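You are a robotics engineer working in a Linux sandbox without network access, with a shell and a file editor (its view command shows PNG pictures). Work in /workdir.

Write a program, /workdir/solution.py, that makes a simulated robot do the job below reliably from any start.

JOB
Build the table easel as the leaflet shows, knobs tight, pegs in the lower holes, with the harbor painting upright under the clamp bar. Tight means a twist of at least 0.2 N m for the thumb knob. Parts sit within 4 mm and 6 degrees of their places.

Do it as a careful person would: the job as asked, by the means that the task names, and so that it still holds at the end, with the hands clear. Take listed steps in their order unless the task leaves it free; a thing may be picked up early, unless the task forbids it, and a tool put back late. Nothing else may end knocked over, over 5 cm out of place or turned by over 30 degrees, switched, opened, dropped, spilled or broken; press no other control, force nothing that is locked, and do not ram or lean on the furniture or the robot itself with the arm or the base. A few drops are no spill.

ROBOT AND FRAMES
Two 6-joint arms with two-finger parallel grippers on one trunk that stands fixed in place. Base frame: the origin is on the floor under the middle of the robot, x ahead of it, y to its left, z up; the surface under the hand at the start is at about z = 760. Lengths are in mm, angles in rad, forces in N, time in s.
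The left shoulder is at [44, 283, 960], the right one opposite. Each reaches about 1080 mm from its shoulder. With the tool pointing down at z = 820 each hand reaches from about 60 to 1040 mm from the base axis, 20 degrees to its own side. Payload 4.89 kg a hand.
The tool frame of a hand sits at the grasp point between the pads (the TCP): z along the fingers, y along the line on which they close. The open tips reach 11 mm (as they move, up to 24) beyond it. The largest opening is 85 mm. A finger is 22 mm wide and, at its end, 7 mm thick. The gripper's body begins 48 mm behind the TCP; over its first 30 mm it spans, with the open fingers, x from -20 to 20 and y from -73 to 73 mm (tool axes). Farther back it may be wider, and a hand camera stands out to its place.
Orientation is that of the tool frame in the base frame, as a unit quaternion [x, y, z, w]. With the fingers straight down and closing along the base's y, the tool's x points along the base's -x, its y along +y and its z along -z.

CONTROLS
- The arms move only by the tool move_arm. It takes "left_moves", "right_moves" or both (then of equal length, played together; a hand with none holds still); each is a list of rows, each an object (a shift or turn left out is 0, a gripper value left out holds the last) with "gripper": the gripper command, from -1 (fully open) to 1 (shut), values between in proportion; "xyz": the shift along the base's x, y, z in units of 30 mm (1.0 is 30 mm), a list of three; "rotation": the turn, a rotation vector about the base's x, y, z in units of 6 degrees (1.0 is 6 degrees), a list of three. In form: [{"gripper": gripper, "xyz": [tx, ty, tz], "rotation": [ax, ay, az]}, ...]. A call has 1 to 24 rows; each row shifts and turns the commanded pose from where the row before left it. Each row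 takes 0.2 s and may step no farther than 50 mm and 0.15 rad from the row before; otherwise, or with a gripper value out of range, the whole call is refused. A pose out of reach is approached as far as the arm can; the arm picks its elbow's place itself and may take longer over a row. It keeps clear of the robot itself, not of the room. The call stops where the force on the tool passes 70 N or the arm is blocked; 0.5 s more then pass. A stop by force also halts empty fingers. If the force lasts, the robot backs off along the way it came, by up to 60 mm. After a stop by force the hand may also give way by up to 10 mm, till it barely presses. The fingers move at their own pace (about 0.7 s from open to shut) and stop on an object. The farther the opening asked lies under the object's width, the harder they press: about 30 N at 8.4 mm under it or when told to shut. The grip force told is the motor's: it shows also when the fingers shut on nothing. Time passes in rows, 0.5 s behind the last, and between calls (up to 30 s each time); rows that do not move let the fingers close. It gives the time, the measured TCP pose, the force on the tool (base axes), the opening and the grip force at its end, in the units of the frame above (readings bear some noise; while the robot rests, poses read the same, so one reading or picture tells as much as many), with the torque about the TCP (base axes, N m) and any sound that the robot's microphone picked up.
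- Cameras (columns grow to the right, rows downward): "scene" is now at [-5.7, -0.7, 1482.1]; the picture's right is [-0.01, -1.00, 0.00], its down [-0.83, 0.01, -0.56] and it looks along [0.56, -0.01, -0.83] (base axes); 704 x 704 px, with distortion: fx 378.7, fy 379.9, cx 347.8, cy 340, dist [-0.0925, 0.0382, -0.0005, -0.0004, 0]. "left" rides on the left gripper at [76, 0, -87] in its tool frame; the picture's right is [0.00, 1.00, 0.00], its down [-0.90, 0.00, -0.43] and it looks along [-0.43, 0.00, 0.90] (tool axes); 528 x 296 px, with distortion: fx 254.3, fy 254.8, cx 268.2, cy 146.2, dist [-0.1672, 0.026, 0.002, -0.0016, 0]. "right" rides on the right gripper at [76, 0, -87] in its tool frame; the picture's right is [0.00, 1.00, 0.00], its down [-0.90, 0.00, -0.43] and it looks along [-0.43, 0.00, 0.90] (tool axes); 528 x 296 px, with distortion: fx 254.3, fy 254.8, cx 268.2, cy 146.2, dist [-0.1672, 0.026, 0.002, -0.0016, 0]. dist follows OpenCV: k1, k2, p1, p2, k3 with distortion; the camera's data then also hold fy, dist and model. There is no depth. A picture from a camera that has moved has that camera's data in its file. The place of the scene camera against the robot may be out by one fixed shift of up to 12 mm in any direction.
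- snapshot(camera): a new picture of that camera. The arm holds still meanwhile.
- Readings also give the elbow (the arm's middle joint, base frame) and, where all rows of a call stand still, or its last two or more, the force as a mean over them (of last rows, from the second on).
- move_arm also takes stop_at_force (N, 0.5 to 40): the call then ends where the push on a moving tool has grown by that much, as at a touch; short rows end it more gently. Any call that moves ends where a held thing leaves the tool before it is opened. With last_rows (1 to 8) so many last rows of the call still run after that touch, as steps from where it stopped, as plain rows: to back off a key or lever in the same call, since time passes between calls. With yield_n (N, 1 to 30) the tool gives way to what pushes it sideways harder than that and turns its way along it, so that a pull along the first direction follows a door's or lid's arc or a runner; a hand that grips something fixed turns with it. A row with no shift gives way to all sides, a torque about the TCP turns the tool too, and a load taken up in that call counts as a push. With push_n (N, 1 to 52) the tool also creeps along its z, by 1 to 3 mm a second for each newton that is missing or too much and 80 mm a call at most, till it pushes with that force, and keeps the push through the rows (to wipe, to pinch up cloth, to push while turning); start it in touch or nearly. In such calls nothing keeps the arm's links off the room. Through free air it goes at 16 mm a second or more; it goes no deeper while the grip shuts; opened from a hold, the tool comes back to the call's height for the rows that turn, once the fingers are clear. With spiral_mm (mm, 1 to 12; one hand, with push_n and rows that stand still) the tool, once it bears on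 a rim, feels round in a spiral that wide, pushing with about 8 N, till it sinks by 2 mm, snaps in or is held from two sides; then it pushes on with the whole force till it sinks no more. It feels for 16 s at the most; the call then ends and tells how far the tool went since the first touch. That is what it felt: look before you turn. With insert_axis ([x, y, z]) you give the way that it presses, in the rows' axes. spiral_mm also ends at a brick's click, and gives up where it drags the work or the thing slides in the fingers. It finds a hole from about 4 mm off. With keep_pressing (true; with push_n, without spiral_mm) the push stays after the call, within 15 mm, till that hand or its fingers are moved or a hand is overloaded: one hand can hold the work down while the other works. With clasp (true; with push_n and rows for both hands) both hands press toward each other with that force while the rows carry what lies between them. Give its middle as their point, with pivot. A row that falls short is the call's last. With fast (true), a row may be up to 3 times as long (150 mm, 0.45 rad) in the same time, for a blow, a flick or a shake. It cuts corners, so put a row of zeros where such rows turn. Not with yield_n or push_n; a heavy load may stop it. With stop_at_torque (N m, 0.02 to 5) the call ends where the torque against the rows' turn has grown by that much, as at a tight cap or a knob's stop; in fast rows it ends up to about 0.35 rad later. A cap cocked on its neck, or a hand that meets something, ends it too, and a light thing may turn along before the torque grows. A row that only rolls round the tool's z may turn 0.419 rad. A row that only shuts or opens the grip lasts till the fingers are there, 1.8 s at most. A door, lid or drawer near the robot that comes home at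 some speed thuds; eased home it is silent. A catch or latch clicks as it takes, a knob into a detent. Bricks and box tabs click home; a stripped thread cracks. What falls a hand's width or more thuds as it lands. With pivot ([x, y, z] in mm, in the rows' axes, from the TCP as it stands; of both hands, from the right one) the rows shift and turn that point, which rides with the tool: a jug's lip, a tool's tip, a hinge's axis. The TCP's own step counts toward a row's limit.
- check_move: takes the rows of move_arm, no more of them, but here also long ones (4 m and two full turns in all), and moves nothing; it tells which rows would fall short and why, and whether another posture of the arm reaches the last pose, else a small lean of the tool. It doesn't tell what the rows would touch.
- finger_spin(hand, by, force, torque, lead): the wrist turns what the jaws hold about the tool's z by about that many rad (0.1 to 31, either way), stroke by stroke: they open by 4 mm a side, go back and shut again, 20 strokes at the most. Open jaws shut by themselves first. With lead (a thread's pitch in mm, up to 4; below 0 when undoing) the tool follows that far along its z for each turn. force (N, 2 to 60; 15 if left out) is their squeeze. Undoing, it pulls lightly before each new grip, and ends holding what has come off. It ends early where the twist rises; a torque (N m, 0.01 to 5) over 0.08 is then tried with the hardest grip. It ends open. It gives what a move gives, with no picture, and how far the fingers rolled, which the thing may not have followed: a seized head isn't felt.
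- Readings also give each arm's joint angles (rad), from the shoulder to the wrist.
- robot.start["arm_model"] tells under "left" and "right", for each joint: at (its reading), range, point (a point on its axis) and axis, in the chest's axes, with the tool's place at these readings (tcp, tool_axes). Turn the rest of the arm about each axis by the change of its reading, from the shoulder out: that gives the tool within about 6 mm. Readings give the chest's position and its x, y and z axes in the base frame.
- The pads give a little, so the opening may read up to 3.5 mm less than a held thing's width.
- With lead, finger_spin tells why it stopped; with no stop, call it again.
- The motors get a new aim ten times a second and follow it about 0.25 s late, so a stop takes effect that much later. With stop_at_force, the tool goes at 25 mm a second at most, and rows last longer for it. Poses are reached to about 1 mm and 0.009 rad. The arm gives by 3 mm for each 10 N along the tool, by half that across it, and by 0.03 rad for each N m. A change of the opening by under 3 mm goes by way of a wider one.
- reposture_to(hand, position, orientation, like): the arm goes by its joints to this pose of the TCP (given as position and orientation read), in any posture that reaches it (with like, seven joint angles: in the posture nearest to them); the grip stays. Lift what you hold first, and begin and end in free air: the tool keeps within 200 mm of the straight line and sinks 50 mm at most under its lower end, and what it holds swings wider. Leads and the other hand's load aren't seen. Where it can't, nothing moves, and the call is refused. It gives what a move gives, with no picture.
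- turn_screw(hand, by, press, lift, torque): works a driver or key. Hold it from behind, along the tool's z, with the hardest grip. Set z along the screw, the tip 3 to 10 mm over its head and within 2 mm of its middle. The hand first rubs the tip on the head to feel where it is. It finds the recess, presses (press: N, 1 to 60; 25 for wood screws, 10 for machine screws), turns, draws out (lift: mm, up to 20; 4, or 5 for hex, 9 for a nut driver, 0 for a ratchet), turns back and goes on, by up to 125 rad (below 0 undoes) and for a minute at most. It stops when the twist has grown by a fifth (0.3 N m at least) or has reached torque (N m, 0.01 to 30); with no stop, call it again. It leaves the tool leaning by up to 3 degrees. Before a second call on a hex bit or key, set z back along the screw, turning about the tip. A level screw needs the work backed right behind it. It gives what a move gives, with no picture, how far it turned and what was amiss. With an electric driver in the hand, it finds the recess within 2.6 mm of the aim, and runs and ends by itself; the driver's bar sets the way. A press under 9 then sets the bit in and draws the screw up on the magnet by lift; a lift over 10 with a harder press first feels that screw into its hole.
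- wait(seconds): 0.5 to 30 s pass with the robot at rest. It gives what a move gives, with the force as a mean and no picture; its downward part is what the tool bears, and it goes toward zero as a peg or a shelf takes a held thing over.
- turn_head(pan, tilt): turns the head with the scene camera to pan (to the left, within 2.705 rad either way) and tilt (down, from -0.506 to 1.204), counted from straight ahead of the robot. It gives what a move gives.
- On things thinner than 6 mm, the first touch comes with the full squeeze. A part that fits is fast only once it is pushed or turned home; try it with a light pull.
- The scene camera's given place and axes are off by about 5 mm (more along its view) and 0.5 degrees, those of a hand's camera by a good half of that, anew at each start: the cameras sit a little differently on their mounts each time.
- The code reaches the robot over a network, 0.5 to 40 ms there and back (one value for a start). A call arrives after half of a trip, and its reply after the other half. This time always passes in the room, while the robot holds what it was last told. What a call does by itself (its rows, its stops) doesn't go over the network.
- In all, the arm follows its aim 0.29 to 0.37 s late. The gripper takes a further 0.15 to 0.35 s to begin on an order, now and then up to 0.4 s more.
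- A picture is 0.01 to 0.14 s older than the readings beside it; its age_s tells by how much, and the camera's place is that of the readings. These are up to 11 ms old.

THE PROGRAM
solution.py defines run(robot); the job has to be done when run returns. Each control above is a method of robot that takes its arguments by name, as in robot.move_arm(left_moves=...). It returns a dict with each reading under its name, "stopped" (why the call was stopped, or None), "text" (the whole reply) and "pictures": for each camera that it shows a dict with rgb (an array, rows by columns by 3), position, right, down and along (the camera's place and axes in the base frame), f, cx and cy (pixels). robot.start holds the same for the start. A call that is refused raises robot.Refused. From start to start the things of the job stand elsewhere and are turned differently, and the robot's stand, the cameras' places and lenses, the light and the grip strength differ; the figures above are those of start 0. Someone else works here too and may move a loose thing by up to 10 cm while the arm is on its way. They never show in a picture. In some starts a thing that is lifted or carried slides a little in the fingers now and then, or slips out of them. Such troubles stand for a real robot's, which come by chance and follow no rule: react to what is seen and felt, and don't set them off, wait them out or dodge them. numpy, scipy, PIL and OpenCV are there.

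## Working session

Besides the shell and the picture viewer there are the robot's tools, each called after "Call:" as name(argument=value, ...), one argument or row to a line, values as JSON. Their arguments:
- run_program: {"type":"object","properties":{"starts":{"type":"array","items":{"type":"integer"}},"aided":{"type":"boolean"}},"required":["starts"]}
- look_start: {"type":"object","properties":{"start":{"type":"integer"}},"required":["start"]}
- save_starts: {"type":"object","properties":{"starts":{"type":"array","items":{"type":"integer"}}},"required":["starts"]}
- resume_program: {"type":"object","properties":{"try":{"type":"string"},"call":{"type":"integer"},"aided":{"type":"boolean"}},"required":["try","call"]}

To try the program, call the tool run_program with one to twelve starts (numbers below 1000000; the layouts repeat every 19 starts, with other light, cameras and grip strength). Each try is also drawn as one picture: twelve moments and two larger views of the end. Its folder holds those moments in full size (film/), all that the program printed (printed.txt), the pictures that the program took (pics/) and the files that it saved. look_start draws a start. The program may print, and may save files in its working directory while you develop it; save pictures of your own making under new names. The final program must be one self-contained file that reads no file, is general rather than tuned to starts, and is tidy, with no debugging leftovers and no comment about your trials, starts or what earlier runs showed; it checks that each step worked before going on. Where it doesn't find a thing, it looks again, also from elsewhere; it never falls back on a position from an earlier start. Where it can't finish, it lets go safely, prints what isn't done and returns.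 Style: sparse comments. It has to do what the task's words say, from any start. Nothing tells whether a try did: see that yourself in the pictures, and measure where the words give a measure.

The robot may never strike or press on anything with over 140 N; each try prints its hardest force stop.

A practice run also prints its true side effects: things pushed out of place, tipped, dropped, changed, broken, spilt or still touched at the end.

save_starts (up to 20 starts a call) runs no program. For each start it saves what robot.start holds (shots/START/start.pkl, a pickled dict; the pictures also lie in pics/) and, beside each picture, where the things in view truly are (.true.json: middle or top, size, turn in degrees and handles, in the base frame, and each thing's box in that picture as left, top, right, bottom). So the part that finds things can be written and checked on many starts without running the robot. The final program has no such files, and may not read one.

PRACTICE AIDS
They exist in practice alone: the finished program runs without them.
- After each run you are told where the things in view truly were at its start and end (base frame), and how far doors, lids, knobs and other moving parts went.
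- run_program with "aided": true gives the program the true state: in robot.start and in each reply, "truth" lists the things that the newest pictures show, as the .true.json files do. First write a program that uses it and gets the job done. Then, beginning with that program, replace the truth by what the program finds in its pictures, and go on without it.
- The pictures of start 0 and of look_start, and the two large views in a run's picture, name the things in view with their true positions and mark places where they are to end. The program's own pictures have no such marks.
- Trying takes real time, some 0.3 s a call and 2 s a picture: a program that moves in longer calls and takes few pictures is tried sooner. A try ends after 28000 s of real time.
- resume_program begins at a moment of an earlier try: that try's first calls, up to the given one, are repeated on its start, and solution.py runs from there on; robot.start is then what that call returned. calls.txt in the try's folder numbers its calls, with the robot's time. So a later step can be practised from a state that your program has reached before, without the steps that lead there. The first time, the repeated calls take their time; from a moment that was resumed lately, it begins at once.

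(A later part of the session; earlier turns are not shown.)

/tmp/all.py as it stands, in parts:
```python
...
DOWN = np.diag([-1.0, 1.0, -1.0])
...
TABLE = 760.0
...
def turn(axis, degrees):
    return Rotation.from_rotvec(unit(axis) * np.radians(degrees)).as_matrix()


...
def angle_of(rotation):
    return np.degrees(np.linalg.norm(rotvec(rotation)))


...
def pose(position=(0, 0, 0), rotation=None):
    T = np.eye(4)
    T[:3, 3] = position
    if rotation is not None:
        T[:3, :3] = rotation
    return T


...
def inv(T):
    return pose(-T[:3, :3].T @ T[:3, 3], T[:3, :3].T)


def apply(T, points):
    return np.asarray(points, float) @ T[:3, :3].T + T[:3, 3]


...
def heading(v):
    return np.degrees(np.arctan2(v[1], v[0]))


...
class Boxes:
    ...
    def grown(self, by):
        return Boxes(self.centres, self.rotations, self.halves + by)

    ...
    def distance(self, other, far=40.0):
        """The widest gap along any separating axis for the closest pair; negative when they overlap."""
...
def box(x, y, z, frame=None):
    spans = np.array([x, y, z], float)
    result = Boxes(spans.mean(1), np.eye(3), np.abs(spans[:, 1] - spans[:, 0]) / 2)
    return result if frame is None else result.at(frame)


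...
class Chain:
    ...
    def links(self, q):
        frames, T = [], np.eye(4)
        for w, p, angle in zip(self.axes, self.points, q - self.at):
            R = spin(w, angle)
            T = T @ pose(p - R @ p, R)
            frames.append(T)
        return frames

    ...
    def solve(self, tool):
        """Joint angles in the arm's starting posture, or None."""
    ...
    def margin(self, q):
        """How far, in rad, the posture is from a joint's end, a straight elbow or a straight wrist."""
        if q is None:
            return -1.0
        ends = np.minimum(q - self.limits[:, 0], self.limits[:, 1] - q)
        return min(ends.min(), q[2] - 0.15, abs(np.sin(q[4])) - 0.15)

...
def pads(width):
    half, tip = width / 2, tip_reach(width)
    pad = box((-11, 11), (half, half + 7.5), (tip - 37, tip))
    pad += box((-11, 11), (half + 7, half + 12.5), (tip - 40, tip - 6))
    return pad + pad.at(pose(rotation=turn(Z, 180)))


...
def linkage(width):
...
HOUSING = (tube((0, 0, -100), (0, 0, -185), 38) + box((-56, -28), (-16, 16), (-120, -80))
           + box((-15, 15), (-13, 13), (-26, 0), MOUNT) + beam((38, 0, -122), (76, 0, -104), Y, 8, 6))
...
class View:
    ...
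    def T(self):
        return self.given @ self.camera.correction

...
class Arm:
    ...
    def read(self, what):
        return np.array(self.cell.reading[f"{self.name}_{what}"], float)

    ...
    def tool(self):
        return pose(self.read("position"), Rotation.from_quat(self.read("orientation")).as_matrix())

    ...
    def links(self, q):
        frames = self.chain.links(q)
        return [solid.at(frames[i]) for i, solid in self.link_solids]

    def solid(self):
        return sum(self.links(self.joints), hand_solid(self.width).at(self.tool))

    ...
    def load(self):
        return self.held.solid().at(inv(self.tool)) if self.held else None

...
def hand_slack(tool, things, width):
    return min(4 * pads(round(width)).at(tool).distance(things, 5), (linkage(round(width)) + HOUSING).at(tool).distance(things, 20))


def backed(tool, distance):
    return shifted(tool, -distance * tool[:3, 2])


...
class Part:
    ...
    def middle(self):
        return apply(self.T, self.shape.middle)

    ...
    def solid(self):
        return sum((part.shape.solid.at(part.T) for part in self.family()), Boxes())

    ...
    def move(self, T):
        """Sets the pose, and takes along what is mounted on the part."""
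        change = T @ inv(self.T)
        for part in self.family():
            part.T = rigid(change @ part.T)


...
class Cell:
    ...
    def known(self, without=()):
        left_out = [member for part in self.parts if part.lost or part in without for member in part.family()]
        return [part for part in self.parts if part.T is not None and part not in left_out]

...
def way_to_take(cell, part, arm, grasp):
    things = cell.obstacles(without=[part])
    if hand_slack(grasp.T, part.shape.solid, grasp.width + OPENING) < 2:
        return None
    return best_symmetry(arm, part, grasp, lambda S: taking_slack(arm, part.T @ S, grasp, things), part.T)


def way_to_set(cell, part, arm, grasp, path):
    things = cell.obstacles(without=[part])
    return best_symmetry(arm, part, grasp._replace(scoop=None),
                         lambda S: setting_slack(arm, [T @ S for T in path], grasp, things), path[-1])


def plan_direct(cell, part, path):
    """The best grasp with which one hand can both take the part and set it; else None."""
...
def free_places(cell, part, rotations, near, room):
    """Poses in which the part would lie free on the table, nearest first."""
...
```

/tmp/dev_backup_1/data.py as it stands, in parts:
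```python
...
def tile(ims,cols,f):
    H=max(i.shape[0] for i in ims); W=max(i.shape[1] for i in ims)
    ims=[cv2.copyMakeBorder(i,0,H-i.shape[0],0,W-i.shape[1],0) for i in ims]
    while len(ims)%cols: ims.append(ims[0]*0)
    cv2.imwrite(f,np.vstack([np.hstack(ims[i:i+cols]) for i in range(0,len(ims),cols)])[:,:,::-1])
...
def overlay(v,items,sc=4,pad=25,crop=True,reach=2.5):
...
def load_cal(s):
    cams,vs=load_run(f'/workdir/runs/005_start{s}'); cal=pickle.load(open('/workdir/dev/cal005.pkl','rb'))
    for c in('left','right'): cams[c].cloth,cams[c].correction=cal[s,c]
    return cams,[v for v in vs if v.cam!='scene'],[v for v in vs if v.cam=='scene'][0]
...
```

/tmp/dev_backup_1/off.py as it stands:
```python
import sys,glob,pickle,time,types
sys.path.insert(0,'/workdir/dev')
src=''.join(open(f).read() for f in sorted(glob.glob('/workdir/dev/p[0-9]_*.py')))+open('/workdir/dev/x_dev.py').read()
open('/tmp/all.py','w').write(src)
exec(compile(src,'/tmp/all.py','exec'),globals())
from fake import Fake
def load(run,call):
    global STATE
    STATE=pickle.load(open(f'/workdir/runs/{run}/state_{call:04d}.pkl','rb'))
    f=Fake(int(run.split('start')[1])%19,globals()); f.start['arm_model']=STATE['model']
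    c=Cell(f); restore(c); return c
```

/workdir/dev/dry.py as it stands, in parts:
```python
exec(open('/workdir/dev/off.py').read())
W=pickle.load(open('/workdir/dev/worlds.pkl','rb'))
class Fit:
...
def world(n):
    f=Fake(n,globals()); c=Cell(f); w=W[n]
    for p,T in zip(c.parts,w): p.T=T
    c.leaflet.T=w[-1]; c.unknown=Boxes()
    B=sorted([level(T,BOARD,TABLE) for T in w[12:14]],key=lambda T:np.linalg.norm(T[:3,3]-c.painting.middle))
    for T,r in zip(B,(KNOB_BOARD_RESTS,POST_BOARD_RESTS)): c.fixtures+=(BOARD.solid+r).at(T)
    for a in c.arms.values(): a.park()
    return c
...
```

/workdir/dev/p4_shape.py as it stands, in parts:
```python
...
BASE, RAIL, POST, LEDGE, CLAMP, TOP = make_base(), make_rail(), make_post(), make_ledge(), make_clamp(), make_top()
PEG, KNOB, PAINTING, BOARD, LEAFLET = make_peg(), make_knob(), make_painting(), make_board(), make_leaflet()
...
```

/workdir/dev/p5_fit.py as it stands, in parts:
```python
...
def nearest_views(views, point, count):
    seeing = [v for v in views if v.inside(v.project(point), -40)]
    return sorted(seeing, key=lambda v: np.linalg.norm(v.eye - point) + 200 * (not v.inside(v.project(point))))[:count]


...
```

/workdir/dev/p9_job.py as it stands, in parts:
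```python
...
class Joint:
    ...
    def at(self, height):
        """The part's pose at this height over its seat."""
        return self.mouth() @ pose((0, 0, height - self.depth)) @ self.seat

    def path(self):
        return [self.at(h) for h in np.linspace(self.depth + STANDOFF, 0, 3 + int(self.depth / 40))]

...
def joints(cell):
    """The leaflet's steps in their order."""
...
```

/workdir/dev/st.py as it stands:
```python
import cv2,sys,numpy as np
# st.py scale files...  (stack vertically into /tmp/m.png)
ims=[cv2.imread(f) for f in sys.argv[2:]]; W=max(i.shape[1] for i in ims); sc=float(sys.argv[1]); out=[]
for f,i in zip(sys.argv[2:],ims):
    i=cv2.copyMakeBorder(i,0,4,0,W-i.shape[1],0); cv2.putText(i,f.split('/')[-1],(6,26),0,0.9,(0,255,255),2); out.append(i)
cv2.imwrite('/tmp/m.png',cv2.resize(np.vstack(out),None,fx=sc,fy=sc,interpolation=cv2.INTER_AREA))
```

View /tmp/m.png

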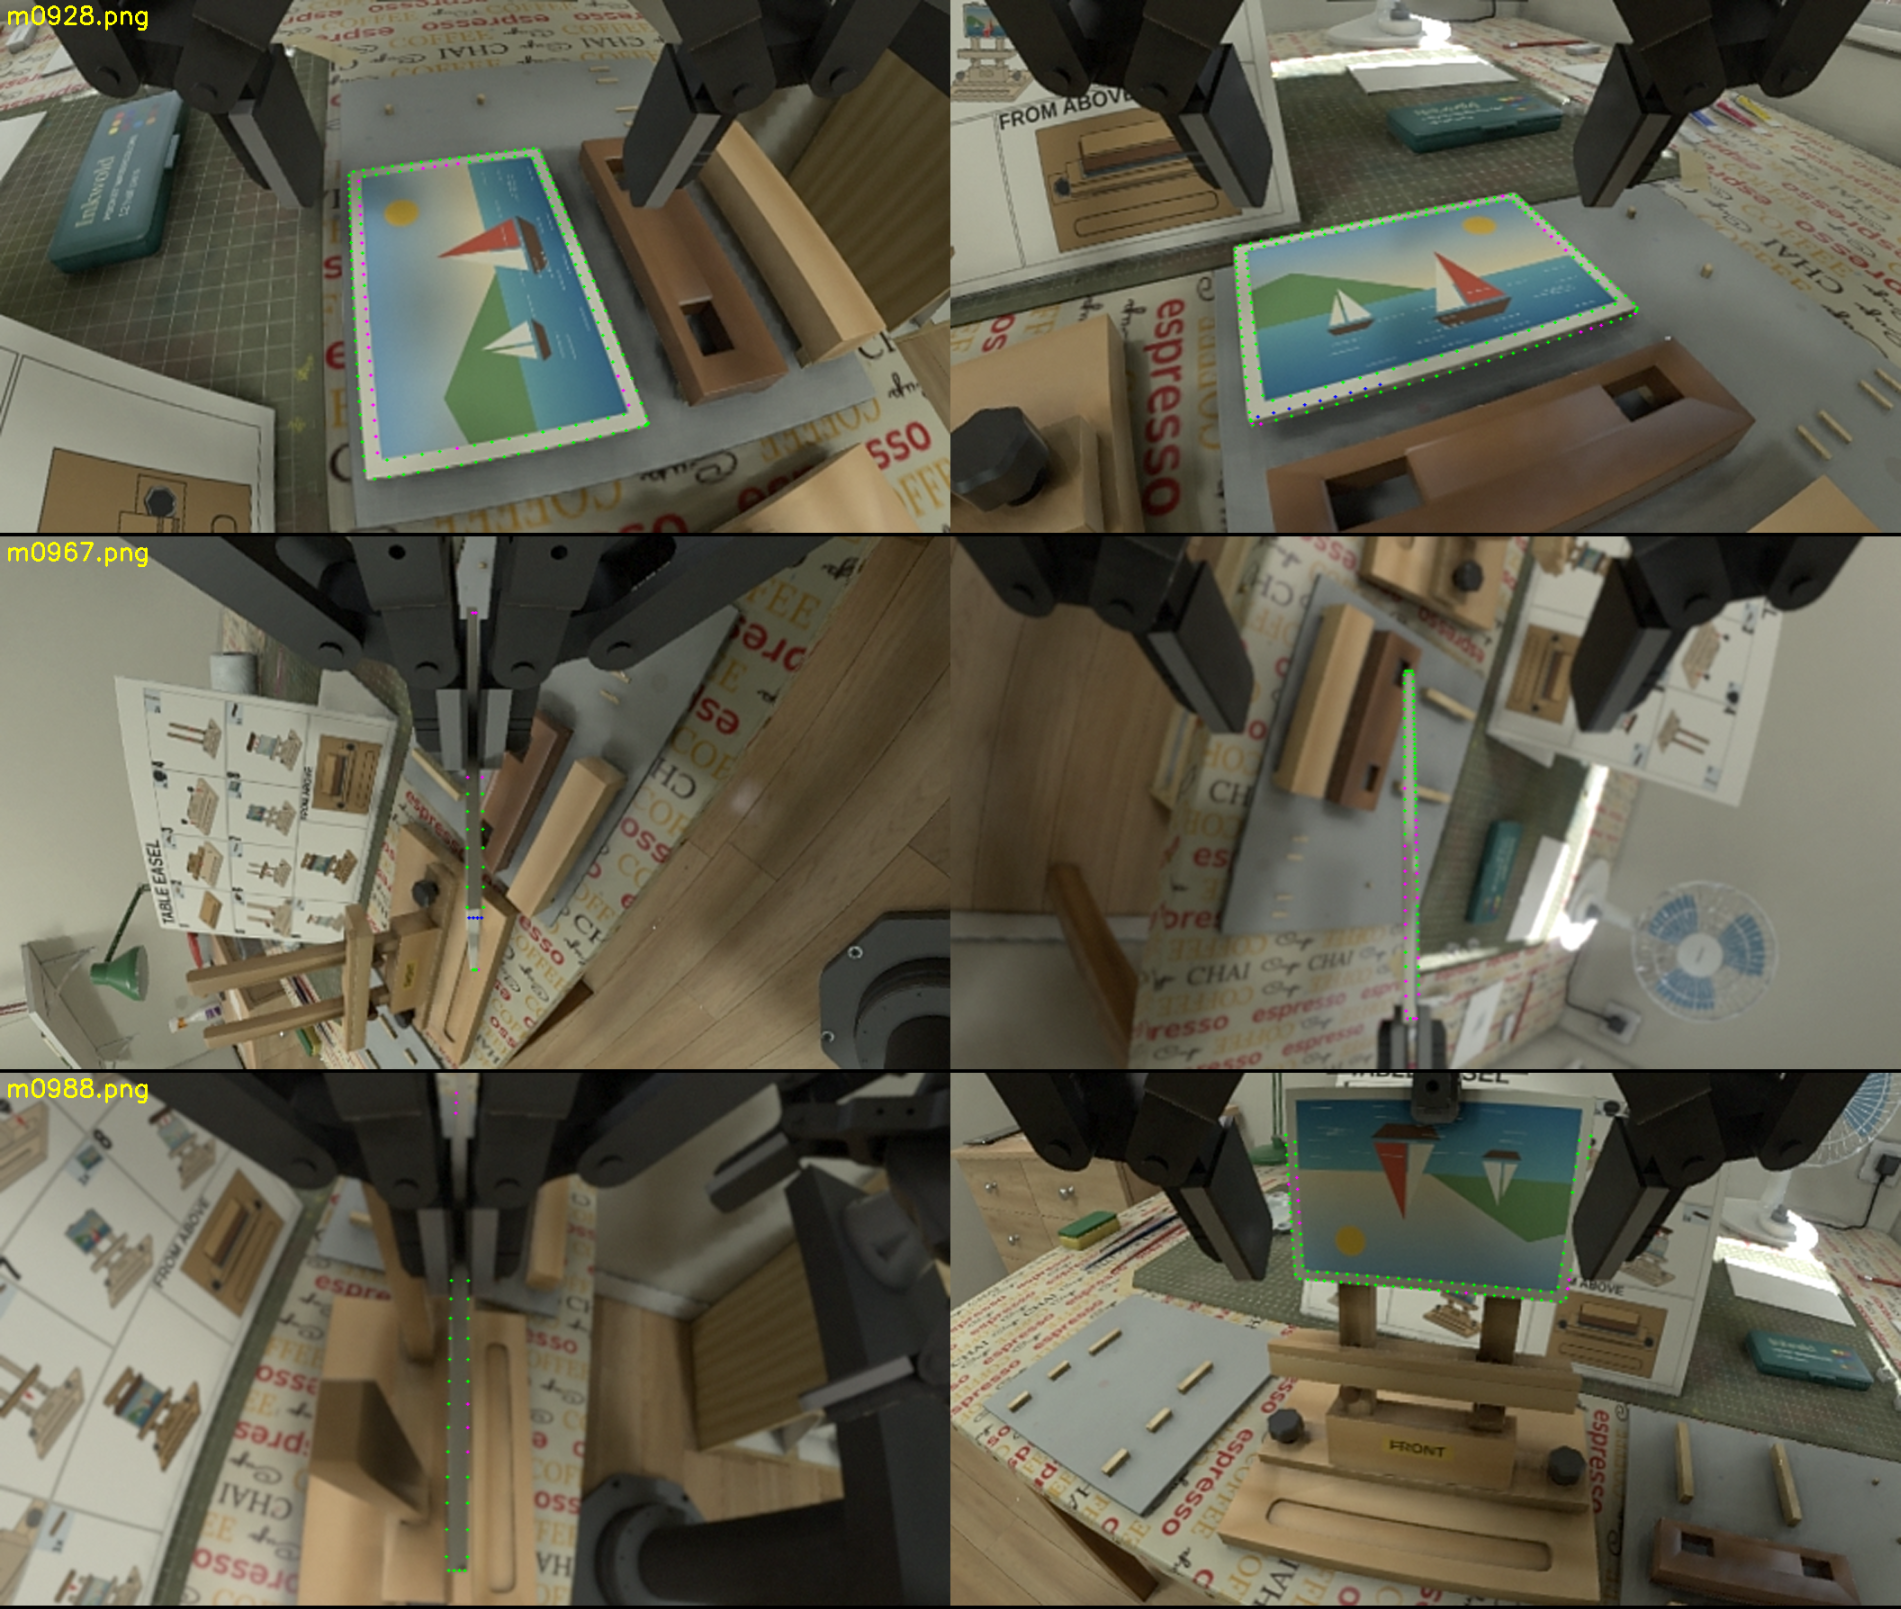

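```bash
cd /workdir; export OMP_NUM_THREADS=1; cat /tmp/find_old.txt; echo; cat /tmp/find_new.txt; cat > dev/quick.py <<'E'
__name__='quick'
exec(open('/workdir/dev/dry.py').read())
def upto(n,k):
    c=world(n); J=joints(c)
    for j in J[:k]:
        if j.part is c.posts[0]: turn_base(c)
        j.part.T=j.at(0); j.part.placed=True; j.owner.carried.append(j.part)
    if J[k].part is c.posts[0]: turn_base(c)
    return c,J[k]
def turn_base(c):
    base, home = c.base, apply(c.leaflet.T, (0, -165, 0))
    rotations = [turn(Z, yaw) @ c.leaflet.T[:3, :3] for yaw in (0, -10, 10)]
    if angle_of(base.T[:3, :3].T @ rotations[0]) < 25 and np.linalg.norm(base.middle - home) < 90: return
    base.move(next(free_places(c, base, rotations, home, 8)))
E
cat > /tmp/a.py <<'E'
exec(open('/workdir/dev/quick.py').read())
for n,k in ((1,3),(1,4),(7,3),(7,4),(17,3),(17,4),(4,8),(12,8),(13,1),(13,2),(16,1),(16,2)):
    c,j=upto(n,k); p=j.part; t=time.time()
    tk={a.name:[g for g in p.shape.grasps if way_to_take(c,p,a,g)] for a in c.arms.values()}
    se={a.name:[g for g in p.shape.grasps if g.scoop is None and way_to_set(c,p,a,g,j.path())] for a in c.arms.values()}
    print(n,k,p.name,p.middle.round(),'axes z',p.T[2,:3],'head %.0f'%heading(p.T[:3,2]),'take',{a:len(v) for a,v in tk.items()},'set',{a:len(v) for a,v in se.items()},'of',len(p.shape.grasps),'direct',plan_direct(c,p,j.path()) is not None,round(time.time()-t),flush=True)
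E
python /tmp/a.py
```

```text
1 base 1 0.65 0.63 | rail 1 0.75 0.70 | edge 0 0.79 0.65 | post 1 0.85 0.70 | post 1 0.78 0.77 | rail 1 0.86 0.79 |  bar 1 0.76 0.66 | ting 1 0.65 0.45 | peg 1 0.75 0.69 | peg 1 0.73 0.68 | knob 1 0.78 0.75 | knob 0 0.65 0.58 | oard 1 0.58 0.52 | oard 0 0.51 0.49
4 base 1 0.61 0.52 | rail 1 0.73 0.70 | edge 1 0.77 0.63 | post 1 0.84 0.71 | post 1 0.68 0.66 | rail 1 0.89 0.82 |  bar 1 0.75 0.65 | ting 1 0.63 0.42 | peg 1 0.74 0.70 | peg 1 0.77 0.72 | knob 1 0.69 0.61 | knob 2 0.68 0.59 | oard 2 0.63 0.59 | oard 1 0.59 0.49
6 base 1 0.64 0.60 | rail 1 0.73 0.72 | edge 2 0.71 0.55 | post 1 0.87 0.75 | post 1 0.78 0.76 | rail 1 0.79 0.78 |  bar 2 0.78 0.76 | ting 1 0.66 0.41 | peg 1 0.80 0.74 | peg 1 0.79 0.73 | knob 1 0.66 0.60 | knob 2 0.61 0.53 | oard 3 0.63 0.62 | oard 3 0.48 0.41
7 base 1 0.66 0.63 | rail 1 0.75 0.70 | edge 1 0.78 0.63 | post 2 0.82 0.72 | post 1 0.76 0.70 | rail 1 0.90 0.82 |  bar 2 0.79 0.73 | ting 1 0.65 0.43 | peg 1 0.77 0.74 | peg 1 0.79 0.74 | knob 1 0.77 0.72 | knob 2 0.51 0.37 | oard 2 0.61 0.60 | oard 1 0.53 0.42
11 base 0 0.67 0.60 | rail 0 0.75 0.73 | edge 1 0.75 0.66 | post 1 0.89 0.78 | post 1 0.79 0.78 | rail 1 0.78 0.76 |  bar 1 0.74 0.71 | ting 0 0.64 0.47 | peg 1 0.80 0.78 | peg 1 0.83 0.79 | knob 1 0.75 0.67 | knob 1 0.74 0.72 | oard 1 0.56 0.55 | oard 2 0.56 0.44
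12 base 0 0.60 0.57 | rail 0 0.71 0.66 | edge 1 0.77 0.65 | post 1 0.86 0.74 | post 1 0.82 0.61 | rail 0 0.67 0.61 |  bar 1 0.79 0.67 | ting 1 0.66 0.46 | peg 1 0.76 0.73 | peg 1 0.77 0.73 | knob 1 0.76 0.73 | knob 1 0.61 0.56 | oard 0 0.65 0.58 | oard 1 0.52 0.46
13 base 0 0.61 0.59 | rail 1 0.74 0.66 | edge 1 0.78 0.64 | post 2 0.87 0.72 | post 1 0.77 0.77 | rail 1 0.86 0.76 |  bar 1 0.76 0.70 | ting 1 0.65 0.43 | peg 1 0.78 0.72 | peg 1 0.75 0.71 | knob 1 0.68 0.56 | knob 1 0.69 0.66 | oard 2 0.57 0.55 | oard 1 0.48 0.46
14 base 1 0.64 0.59 | rail 2 0.82 0.75 | edge 1 0.77 0.67 | post 1 0.85 0.67 | post 0 0.85 0.79 | rail 1 0.82 0.73 |  bar 1 0.68 0.59 | ting 1 0.65 0.42 | peg 0 0.73 0.67 | peg 1 0.75 0.69 | knob 1 0.82 0.78 | knob 0 0.69 0.64 | oard 2 0.65 0.63 | oard 2 0.59 0.51

1 base 1 0.65 0.64 | rail 1 0.75 0.70 | edge 0 0.79 0.66 | post 1 0.84 0.68 | post 1 0.80 0.78 | rail 1 0.85 0.77 |  bar 1 0.78 0.62 | ting 1 0.60 0.44 | peg 1 0.73 0.68 | peg 1 0.70 0.63 | knob 1 0.78 0.75 | knob 0 0.65 0.58 | oard 1 0.58 0.52 | oard 0 0.51 0.49
4 base 1 0.61 0.53 | rail 1 0.72 0.69 | edge 1 0.77 0.63 | post 1 0.84 0.70 | post 1 0.70 0.67 | rail 1 0.87 0.82 |  bar 1 0.79 0.66 | ting 1 0.58 0.42 | peg 1 0.75 0.72 | peg 1 0.77 0.71 | knob 1 0.69 0.61 | knob 2 0.68 0.59 | oard 2 0.63 0.59 | oard 1 0.59 0.49
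6 base 1 0.64 0.60 | rail 1 0.73 0.72 | edge 2 0.72 0.57 | post 1 0.87 0.75 | post 1 0.78 0.76 | rail 1 0.82 0.80 |  bar 2 0.83 0.75 | ting 2 0.58 0.49 | peg 1 0.82 0.77 | peg 1 0.79 0.75 | knob 1 0.66 0.60 | knob 2 0.61 0.53 | oard 3 0.62 0.61 | oard 3 0.48 0.41
7 base 1 0.66 0.63 | rail 1 0.75 0.70 | edge 1 0.77 0.62 | post 2 0.82 0.73 | post 1 0.81 0.80 | rail 1 0.89 0.81 |  bar 2 0.81 0.70 | ting 1 0.60 0.42 | peg 1 0.81 0.77 | peg 1 0.76 0.72 | knob 1 0.77 0.72 | knob 2 0.51 0.37 | oard 2 0.61 0.60 | oard 1 0.53 0.41
11 base 0 0.68 0.60 | rail 0 0.75 0.73 | edge 1 0.75 0.67 | post 1 0.88 0.74 | post 1 0.78 0.74 | rail 1 0.78 0.76 |  bar 1 0.80 0.77 | ting 0 0.56 0.47 | peg 1 0.81 0.79 | peg 1 0.84 0.79 | knob 1 0.75 0.67 | knob 1 0.74 0.72 | oard 1 0.56 0.54 | oard 2 0.56 0.44
12 base 0 0.60 0.57 | rail 0 0.71 0.66 | edge 1 0.77 0.64 | post 1 0.86 0.73 | post 1 0.82 0.62 | rail 0 0.67 0.62 |  bar 1 0.81 0.70 | ting 1 0.61 0.45 | peg 1 0.78 0.76 | peg 1 0.78 0.75 | knob 1 0.76 0.73 | knob 1 0.61 0.56 | oard 0 0.65 0.57 | oard 1 0.52 0.46
13 base 0 0.61 0.59 | rail 1 0.73 0.65 | edge 1 0.77 0.64 | post 2 0.87 0.71 | post 1 0.79 0.79 | rail 1 0.84 0.76 |  bar 1 0.79 0.68 | ting 1 0.62 0.42 | peg 1 0.78 0.73 | peg 1 0.75 0.71 | knob 1 0.68 0.56 | knob 1 0.69 0.66 | oard 2 0.57 0.55 | oard 1 0.48 0.46
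14 base 1 0.64 0.59 | rail 2 0.81 0.74 | edge 1 0.77 0.67 | post 0 0.85 0.77 | post 1 0.85 0.63 | rail 1 0.82 0.72 |  bar 1 0.78 0.76 | ting 1 0.59 0.41 | peg 0 0.76 0.70 | peg 1 0.76 0.71 | knob 1 0.82 0.78 | knob 0 0.69 0.64 | oard 2 0.65 0.63 | oard 2 0.59 0.51
1 3 post [689. 341. 782.] axes z [-0.12 -0.99 -0.  ] head -90 take {'left': 137, 'right': 64} set {'left': 158, 'right': 158} of 270 direct True 18
1 4 post [593. 269. 770.] axes z [ 0.36 -0.93  0.  ] head 93 take {'left': 0, 'right': 0} set {'left': 157, 'right': 94} of 270 direct False 18
7 3 post [688. 358. 781.] axes z [-0.07 -1.    0.  ] head -95 take {'left': 155, 'right': 72} set {'left': 158, 'right': 158} of 270 direct True 23
7 4 post [606. 366. 774.] axes z [-0.52 -0.85 -0.04] head -100 take {'left': 0, 'right': 0} set {'left': 157, 'right': 101} of 270 direct False 24
17 3 post [686. 371. 782.] axes z [-0.1  -0.99  0.  ] head -87 take {'left': 156, 'right': 62} set {'left': 158, 'right': 154} of 270 direct True 17
17 4 post [606. 228. 771.] axes z [-0.54 -0.84 -0.  ] head -76 take {'left': 0, 'right': 0} set {'left': 157, 'right': 102} of 270 direct False 22
4 8 painting [ 785. -199.  782.] axes z [ 0.01 -0.04  1.  ] head 13 take {'left': 0, 'right': 10} set {'left': 0, 'right': 0} of 54 direct False 3
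12 8 painting [ 787. -250.  782.] axes z [-0.   -0.03  1.  ] head -2 take {'left': 0, 'right': 8} set {'left': 0, 'right': 0} of 54 direct False 2
13 1 knob [ 768. -376.  771.] axes z [ 0.02  0.   -1.  ] head -93 take {'left': 0, 'right': 2} set {'left': 4, 'right': 4} of 8 direct False 6
13 2 knob [ 778. -275.  778.] axes z [0.04 0.04 1.  ] head -52 take {'left': 0, 'right': 4} set {'left': 4, 'right': 0} of 8 direct False 7
16 1 knob [ 618. -116.  770.] axes z [0.1  0.4  0.91] head 156 take {'left': 4, 'right': 4} set {'left': 4, 'right': 4} of 8 direct True 9
16 2 knob [ 584. -351.  774.] axes z [-0.02  1.    0.03] head -177 take {'left': 0, 'right': 0} set {'left': 4, 'right': 4} of 8 direct False 6
```

```bash
cd /workdir; export OMP_NUM_THREADS=1; pkill -f t_find; cat > /tmp/a.py <<'E'
import sys; sys.path.insert(0,'/workdir/dev')
from data import *
W=pickle.load(open('/workdir/dev/worlds.pkl','rb')); ims=[]
for s,i,sh in ((1,4,POST),(7,4,POST),(17,4,POST),(13,10,KNOB),(13,11,KNOB),(16,11,KNOB),(16,10,KNOB),(6,11,KNOB)):
    cams,vs,sc=load_cal(s); T=W[s][i]; m=apply(T,sh.middle)
    for v in nearest_views(vs,m,2):
        im=overlay(v,[(Part('x',sh),T)],sc=2 if sh is POST else 3,pad=60 if sh is POST else 130)
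        k=min(620/im.shape[1],330/im.shape[0]); im=cv2.resize(im,None,fx=k,fy=k); cv2.putText(im,str(s),(5,25),0,1,(255,255,0),2); ims.append(im)
tile(ims[:6],2,'/tmp/m1.png'); tile(ims[6:],4,'/tmp/m2.png')
E
python /tmp/a.py; python dev/st.py 1 /tmp/m1.png /tmp/m2.png
```

```text
(no output)
```

View /tmp/m.png

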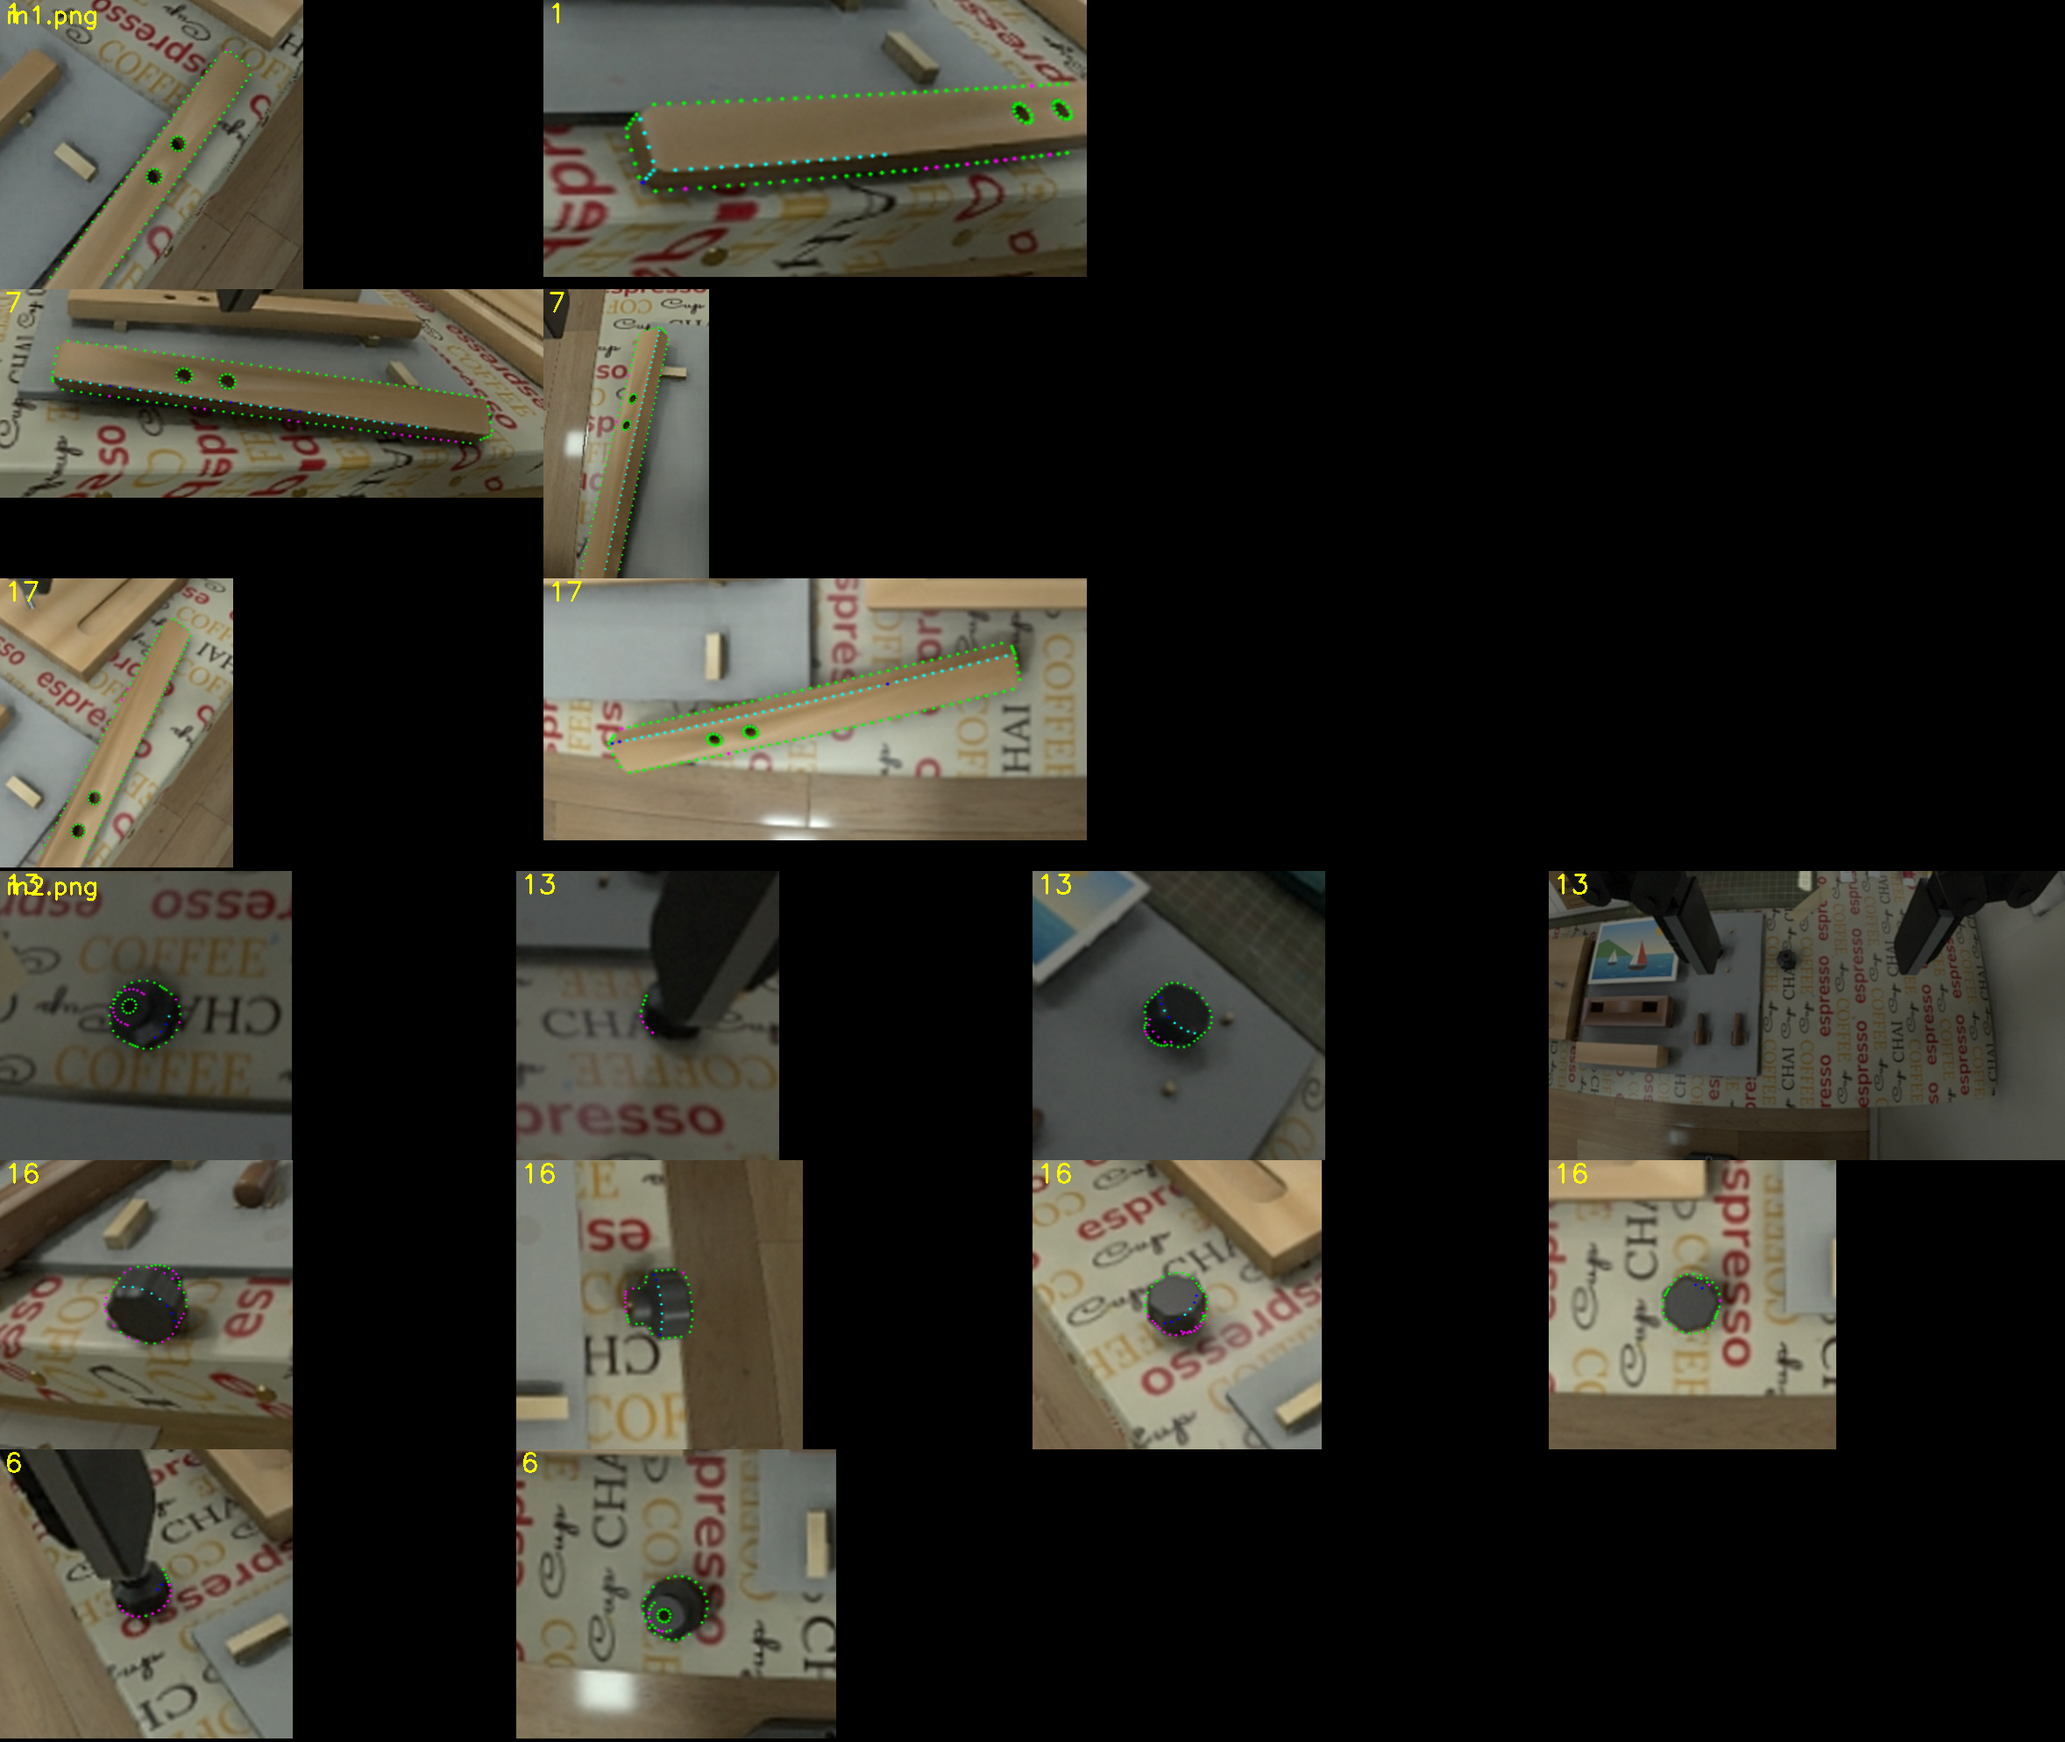

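```bash
cd /workdir; export OMP_NUM_THREADS=1; cat >> dev/quick.py <<'E'
def why(c,arm,tool,width,without):
    q=arm.chain.solve(tool)
    if q is None: return 'no ik'
    obs={'table':box((380, 1500), (-1000, 1000), (TABLE - 100, TABLE)),'fix':c.fixtures,'leaf':LEAFLET.solid.grown(4).at(c.leaflet.T),
      'behind':box((-900, 900), (55, 700), (0, 28)).at(c.leaflet.T),'far':box((-900, 900), (190, 700), (0, 400)).at(c.leaflet.T)}
    for i,p in enumerate(c.known(without)): obs[p.name+str(i)]=p.shape.solid.at(p.T)
    up,fo,w1,w2=arm.links(q); out=['margin %.2f'%arm.chain.margin(q),'self %.0f'%HOUSING.at(tool).distance(fo+up)]
    for n,b,lim in (('pads',pads(round(width)).at(tool),2),('link',linkage(round(width)).at(tool),6),('hous',HOUSING.at(tool),6),('fore',fo,16),('w1',w1,16),('w2',w2,16)):
        for k,o in obs.items():
            d=b.distance(o)
            if d<lim: out.append('%s-%s %.1f'%(n,k,d))
    return ' | '.join(out)
E
cat > /tmp/a.py <<'E'
exec(open('/workdir/dev/quick.py').read())
for n,k in ((4,8),(12,8),(13,2)):
    c,j=upto(n,k); p=j.part; g=p.shape.grasps[0]
    print(n,'base in leaflet',apply(inv(c.leaflet.T),c.base.middle),heading(c.base.T[:3,0]),c.base.middle)
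    for a in c.arms.values():
        for g in p.shape.grasps[:2]:
            for T in (j.at(0)@g.T,j.path()[0]@g.T,backed(j.at(0)@g.T,60)):
                print('  ',a.name,why(c,a,T,g.width+8,[p]))
c,j=upto(16,2); p=j.part; a=c.arms['right']
for g in p.shape.grasps:
    S=min(p.shape.symmetries,key=lambda S:(p.T@S@g.T)[2,2]); print(g.cost,(p.T@S@g.T)[:3,2],why(c,a,p.T@S@g.T,g.width+14,[p]),hand_slack(g.T,p.shape.solid,g.width+14))
for n in (16,13,6): print([ (t['centre'],t['tilt'],t['size']) for t in json.load(open(f'/workdir/shots/{n}/pics/000_scene.true.json'))['things'] if 'thumb' in t['name']])
E
python /tmp/a.py
```

```text
4 base in leaflet [ -10.39 -142.51   16.66] -91.99995785720567 [732.72  53.31 778.61]
   left margin 0.39 | self 40
   left margin 0.18 | self 40
   left no ik
   left margin 0.39 | self 40
   left margin 0.18 | self 40
   left no ik
   right no ik
   right no ik
   right no ik
   right no ik
   right no ik
   right no ik
12 base in leaflet [  10.59 -132.7    20.52] -89.58012863668301 [744.98  -3.31 779.56]
   left no ik
   left no ik
   left no ik
   left no ik
   left no ik
   left no ik
   right no ik
   right no ik
   right no ik
   right no ik
   right no ik
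   right no ik
13 base in leaflet [   9.04 -136.55   15.  ] -91.5334169550747 [739.18  91.4  778.97]
   left margin 0.85 | self 40
   left margin 0.85 | self 40
   left margin 0.85 | self 40
   left margin 0.85 | self 40
   left margin 0.85 | self 40
   left margin 0.85 | self 40
   right margin 0.00 | self 40
   right no ik
   right no ik
   right margin 0.00 | self 40
   right no ik
   right no ik
0.0 [ 1.    0.05 -0.03] margin 0.07 | self 40 | pads-table -19.8 | link-table -50.0 | hous-table -27.8 | fore-table 0.5 | w1-table 11.1 | w2-table -1.0 20
0.0 [ 1.    0.05 -0.03] margin 0.07 | self 40 | pads-table -19.8 | link-table -50.0 | hous-table -42.9 | fore-table 0.4 | w1-table 11.1 | w2-table -1.0 20
1.0 [ 1.    0.05 -0.03] margin 0.08 | self 40 | pads-table -19.7 | link-table -49.9 | hous-table -27.7 | fore-table 2.4 | w1-table 14.0 | w2-table 1.9 20
1.0 [ 1.    0.05 -0.03] margin 0.08 | self 40 | pads-table -19.7 | link-table -49.9 | hous-table -42.8 | fore-table 2.4 | w1-table 14.0 | w2-table 1.9 20
3.0 [-1.   -0.05  0.03] margin 0.30 | self 40 | pads-table -10.7 | pads-fix -15.1 | link-table -35.9 | link-fix -36.0 | link-clamp bar6 -3.1 | link-peg9 -13.2 | hous-table -63.0 | hous-fix -46.2 | hous-clamp bar6 2.2 | hous-painting7 -19.2 | w2-table -44.1 | w2-fix -49.9 | w2-behind 9.5 | w2-painting7 -24.2 18.739027913202648
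3.0 [-1.   -0.05  0.03] margin 0.30 | self 23 | pads-table -10.7 | pads-fix -15.1 | link-table -35.9 | link-fix -36.0 | link-clamp bar6 -3.1 | link-peg9 -13.2 | hous-table -46.9 | hous-fix -46.2 | hous-clamp bar6 2.2 | hous-painting7 -19.2 | w2-table -44.2 | w2-fix -50.0 | w2-behind 9.5 | w2-painting7 -24.1 18.739027913202648
3.0 [-0.03  0.02 -1.  ] margin 0.09 | self 40 | pads-fix 0.3 16.0
3.0 [-0.03  0.02 -1.  ] margin 0.85 | self 40 | pads-fix 0.3 16.0
[([583.0, -350.0, 773.0], 90, [27.0, 27.0, 21.0]), ([616.0, -114.0, 770.0], 0, [27.0, 27.0, 21.0])]
[([769.0, -376.0, 770.0], 180, [27.0, 27.0, 21.0]), ([779.0, -276.0, 778.0], 0, [27.0, 27.0, 21.0])]
[([579.0, -187.0, 778.0], 0, [27.0, 27.0, 21.0]), ([552.0, -23.0, 770.0], 180, [27.0, 27.0, 21.0])]
```

```bash
cd /workdir; export OMP_NUM_THREADS=1; cat > /tmp/a.py <<'E'
exec(open('/workdir/dev/quick.py').read())
c,j=upto(13,2); a=c.arms['right']; g=j.part.shape.grasps[0]
print(a.chain.points,a.chain.axes,a.chain.limits,a.chain.at,a.chain.tool[:3,3],sep='\n')
T=j.at(0)@g.T; print(T[:3,3],a.chain.solve(T))
for ang in (-20,0,10,20):
    r=max(r for r in range(400,1200,5) if a.chain.solve(pose((r*np.cos(np.radians(ang)),r*np.sin(np.radians(ang)),820),DOWN)) is not None); print(ang,r)
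for n in range(19):
    t={}
    for x in json.load(open(f'/workdir/shots/{n}/pics/000_scene.true.json'))['things']: t.setdefault(x['name'],[]).append(x)
    print(n,[(k.split()[-1],[int(v) for v in x['centre'][:2]],int(x['yaw']),int(x['tilt'])) for k in ('easel base','thumb knob','top rail') for x in t.get(k,[])])
E
python /tmp/a.py
```

```text
[[  60.1 -419.8  960. ]
 [  40.1 -283.3  960. ]
 [ 165.1 -397.4 1371.3]
 [ 547.9 -341.4 1308.2]
 [ 529.5 -215.8 1308.2]
 [ 628.5 -201.3 1208.2]]
[[ 0.    0.    1.  ]
 [-0.14  0.99  0.  ]
 [-0.14  0.99  0.  ]
 [ 0.14 -0.99  0.  ]
 [-0.99 -0.14  0.  ]
 [ 0.    0.   -1.  ]]
[[-2.97  2.97]
 [-1.66  1.95]
 [ 0.03  2.86]
 [-1.15  4.76]
 [-2.97  2.97]
 [-3.05  3.05]]
[0.15 0.25 1.48 1.73 1.57 0.15]
[ 628.5 -201.3 1066.1]
[741.73 196.3  824.62] [0.59 1.37 0.15 1.52 1.57 2.19]
-20 1040
0 875
10 800
20 730
0 [('base', [660, -2], -81, 0), ('knob', [724, -518], 167, 0), ('knob', [644, -480], -20, 0), ('rail', [583, -250], -90, 0)]
1 [('base', [714, 34], 177, 0), ('knob', [615, -442], -152, 0), ('knob', [773, -314], 6, 0), ('rail', [633, -200], -90, 0)]
2 [('base', [755, 50], -90, 0), ('knob', [838, -308], 41, 0), ('knob', [743, -383], 135, 0), ('rail', [596, -289], 97, 14)]
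3 [('base', [667, 13], -90, 0), ('knob', [763, -527], 125, 0), ('knob', [657, -522], 89, 0), ('rail', [583, -250], -90, 0)]
4 [('base', [733, 52], -92, 0), ('knob', [593, -353], 141, 0), ('knob', [767, -479], 144, 0), ('rail', [642, -178], 85, 20)]
5 [('base', [714, 42], -91, 0), ('knob', [667, -478], 54, 0), ('knob', [750, -481], 55, 0), ('rail', [629, -200], -92, 0)]
6 [('base', [705, 100], -90, 0), ('knob', [579, -187], -175, 0), ('knob', [552, -23], -84, 180), ('rail', [632, -382], -176, 0)]
7 [('base', [712, 66], -176, 0), ('knob', [705, -70], -53, 0), ('knob', [760, -384], 83, 0), ('rail', [633, -200], -90, 0)]
8 [('base', [739, 106], -87, 0), ('knob', [697, -422], -21, 0), ('knob', [588, -386], 1, 0), ('rail', [607, 1], 97, 4)]
9 [('base', [739, 61], -96, 0), ('knob', [738, -371], -153, 0), ('knob', [586, -215], -46, 0), ('rail', [687, -423], -176, 0)]
10 [('base', [649, 102], -89, 0), ('knob', [547, -395], 126, 0), ('knob', [512, -120], 11, 0), ('rail', [686, -390], 66, 4)]
11 [('base', [705, 50], -90, 0), ('knob', [758, -308], 47, 0), ('knob', [643, -184], -81, 0), ('rail', [573, -100], 104, 9)]
12 [('base', [745, -3], -90, 0), ('knob', [746, -357], -88, 0), ('knob', [616, -129], -163, 0), ('rail', [586, -351], -87, 90)]
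13 [('base', [739, 91], -92, 0), ('knob', [769, -376], -175, 180), ('knob', [779, -276], -136, 0), ('rail', [633, -150], -90, 0)]
14 [('base', [722, 106], -89, 0), ('knob', [676, -102], 154, 0), ('knob', [803, -298], -172, 0), ('rail', [593, -207], -94, 20)]
15 [('base', [723, 49], -5, 0), ('knob', [794, -439], 140, 0), ('knob', [626, -427], -111, 0), ('rail', [633, -200], -90, 0)]
16 [('base', [749, 10], -89, 0), ('knob', [583, -350], -87, 90), ('knob', [616, -114], 27, 0), ('rail', [809, -475], 12, 1)]
17 [('base', [750, 66], -90, 0), ('knob', [595, -287], -129, 0), ('knob', [650, -446], 159, 0), ('rail', [603, -175], 104, 13)]
18 [('base', [661, -57], 98, 0), ('knob', [693, -532], 152, 0), ('knob', [566, -455], 167, 0), ('rail', [570, -341], -92, 5)]
```

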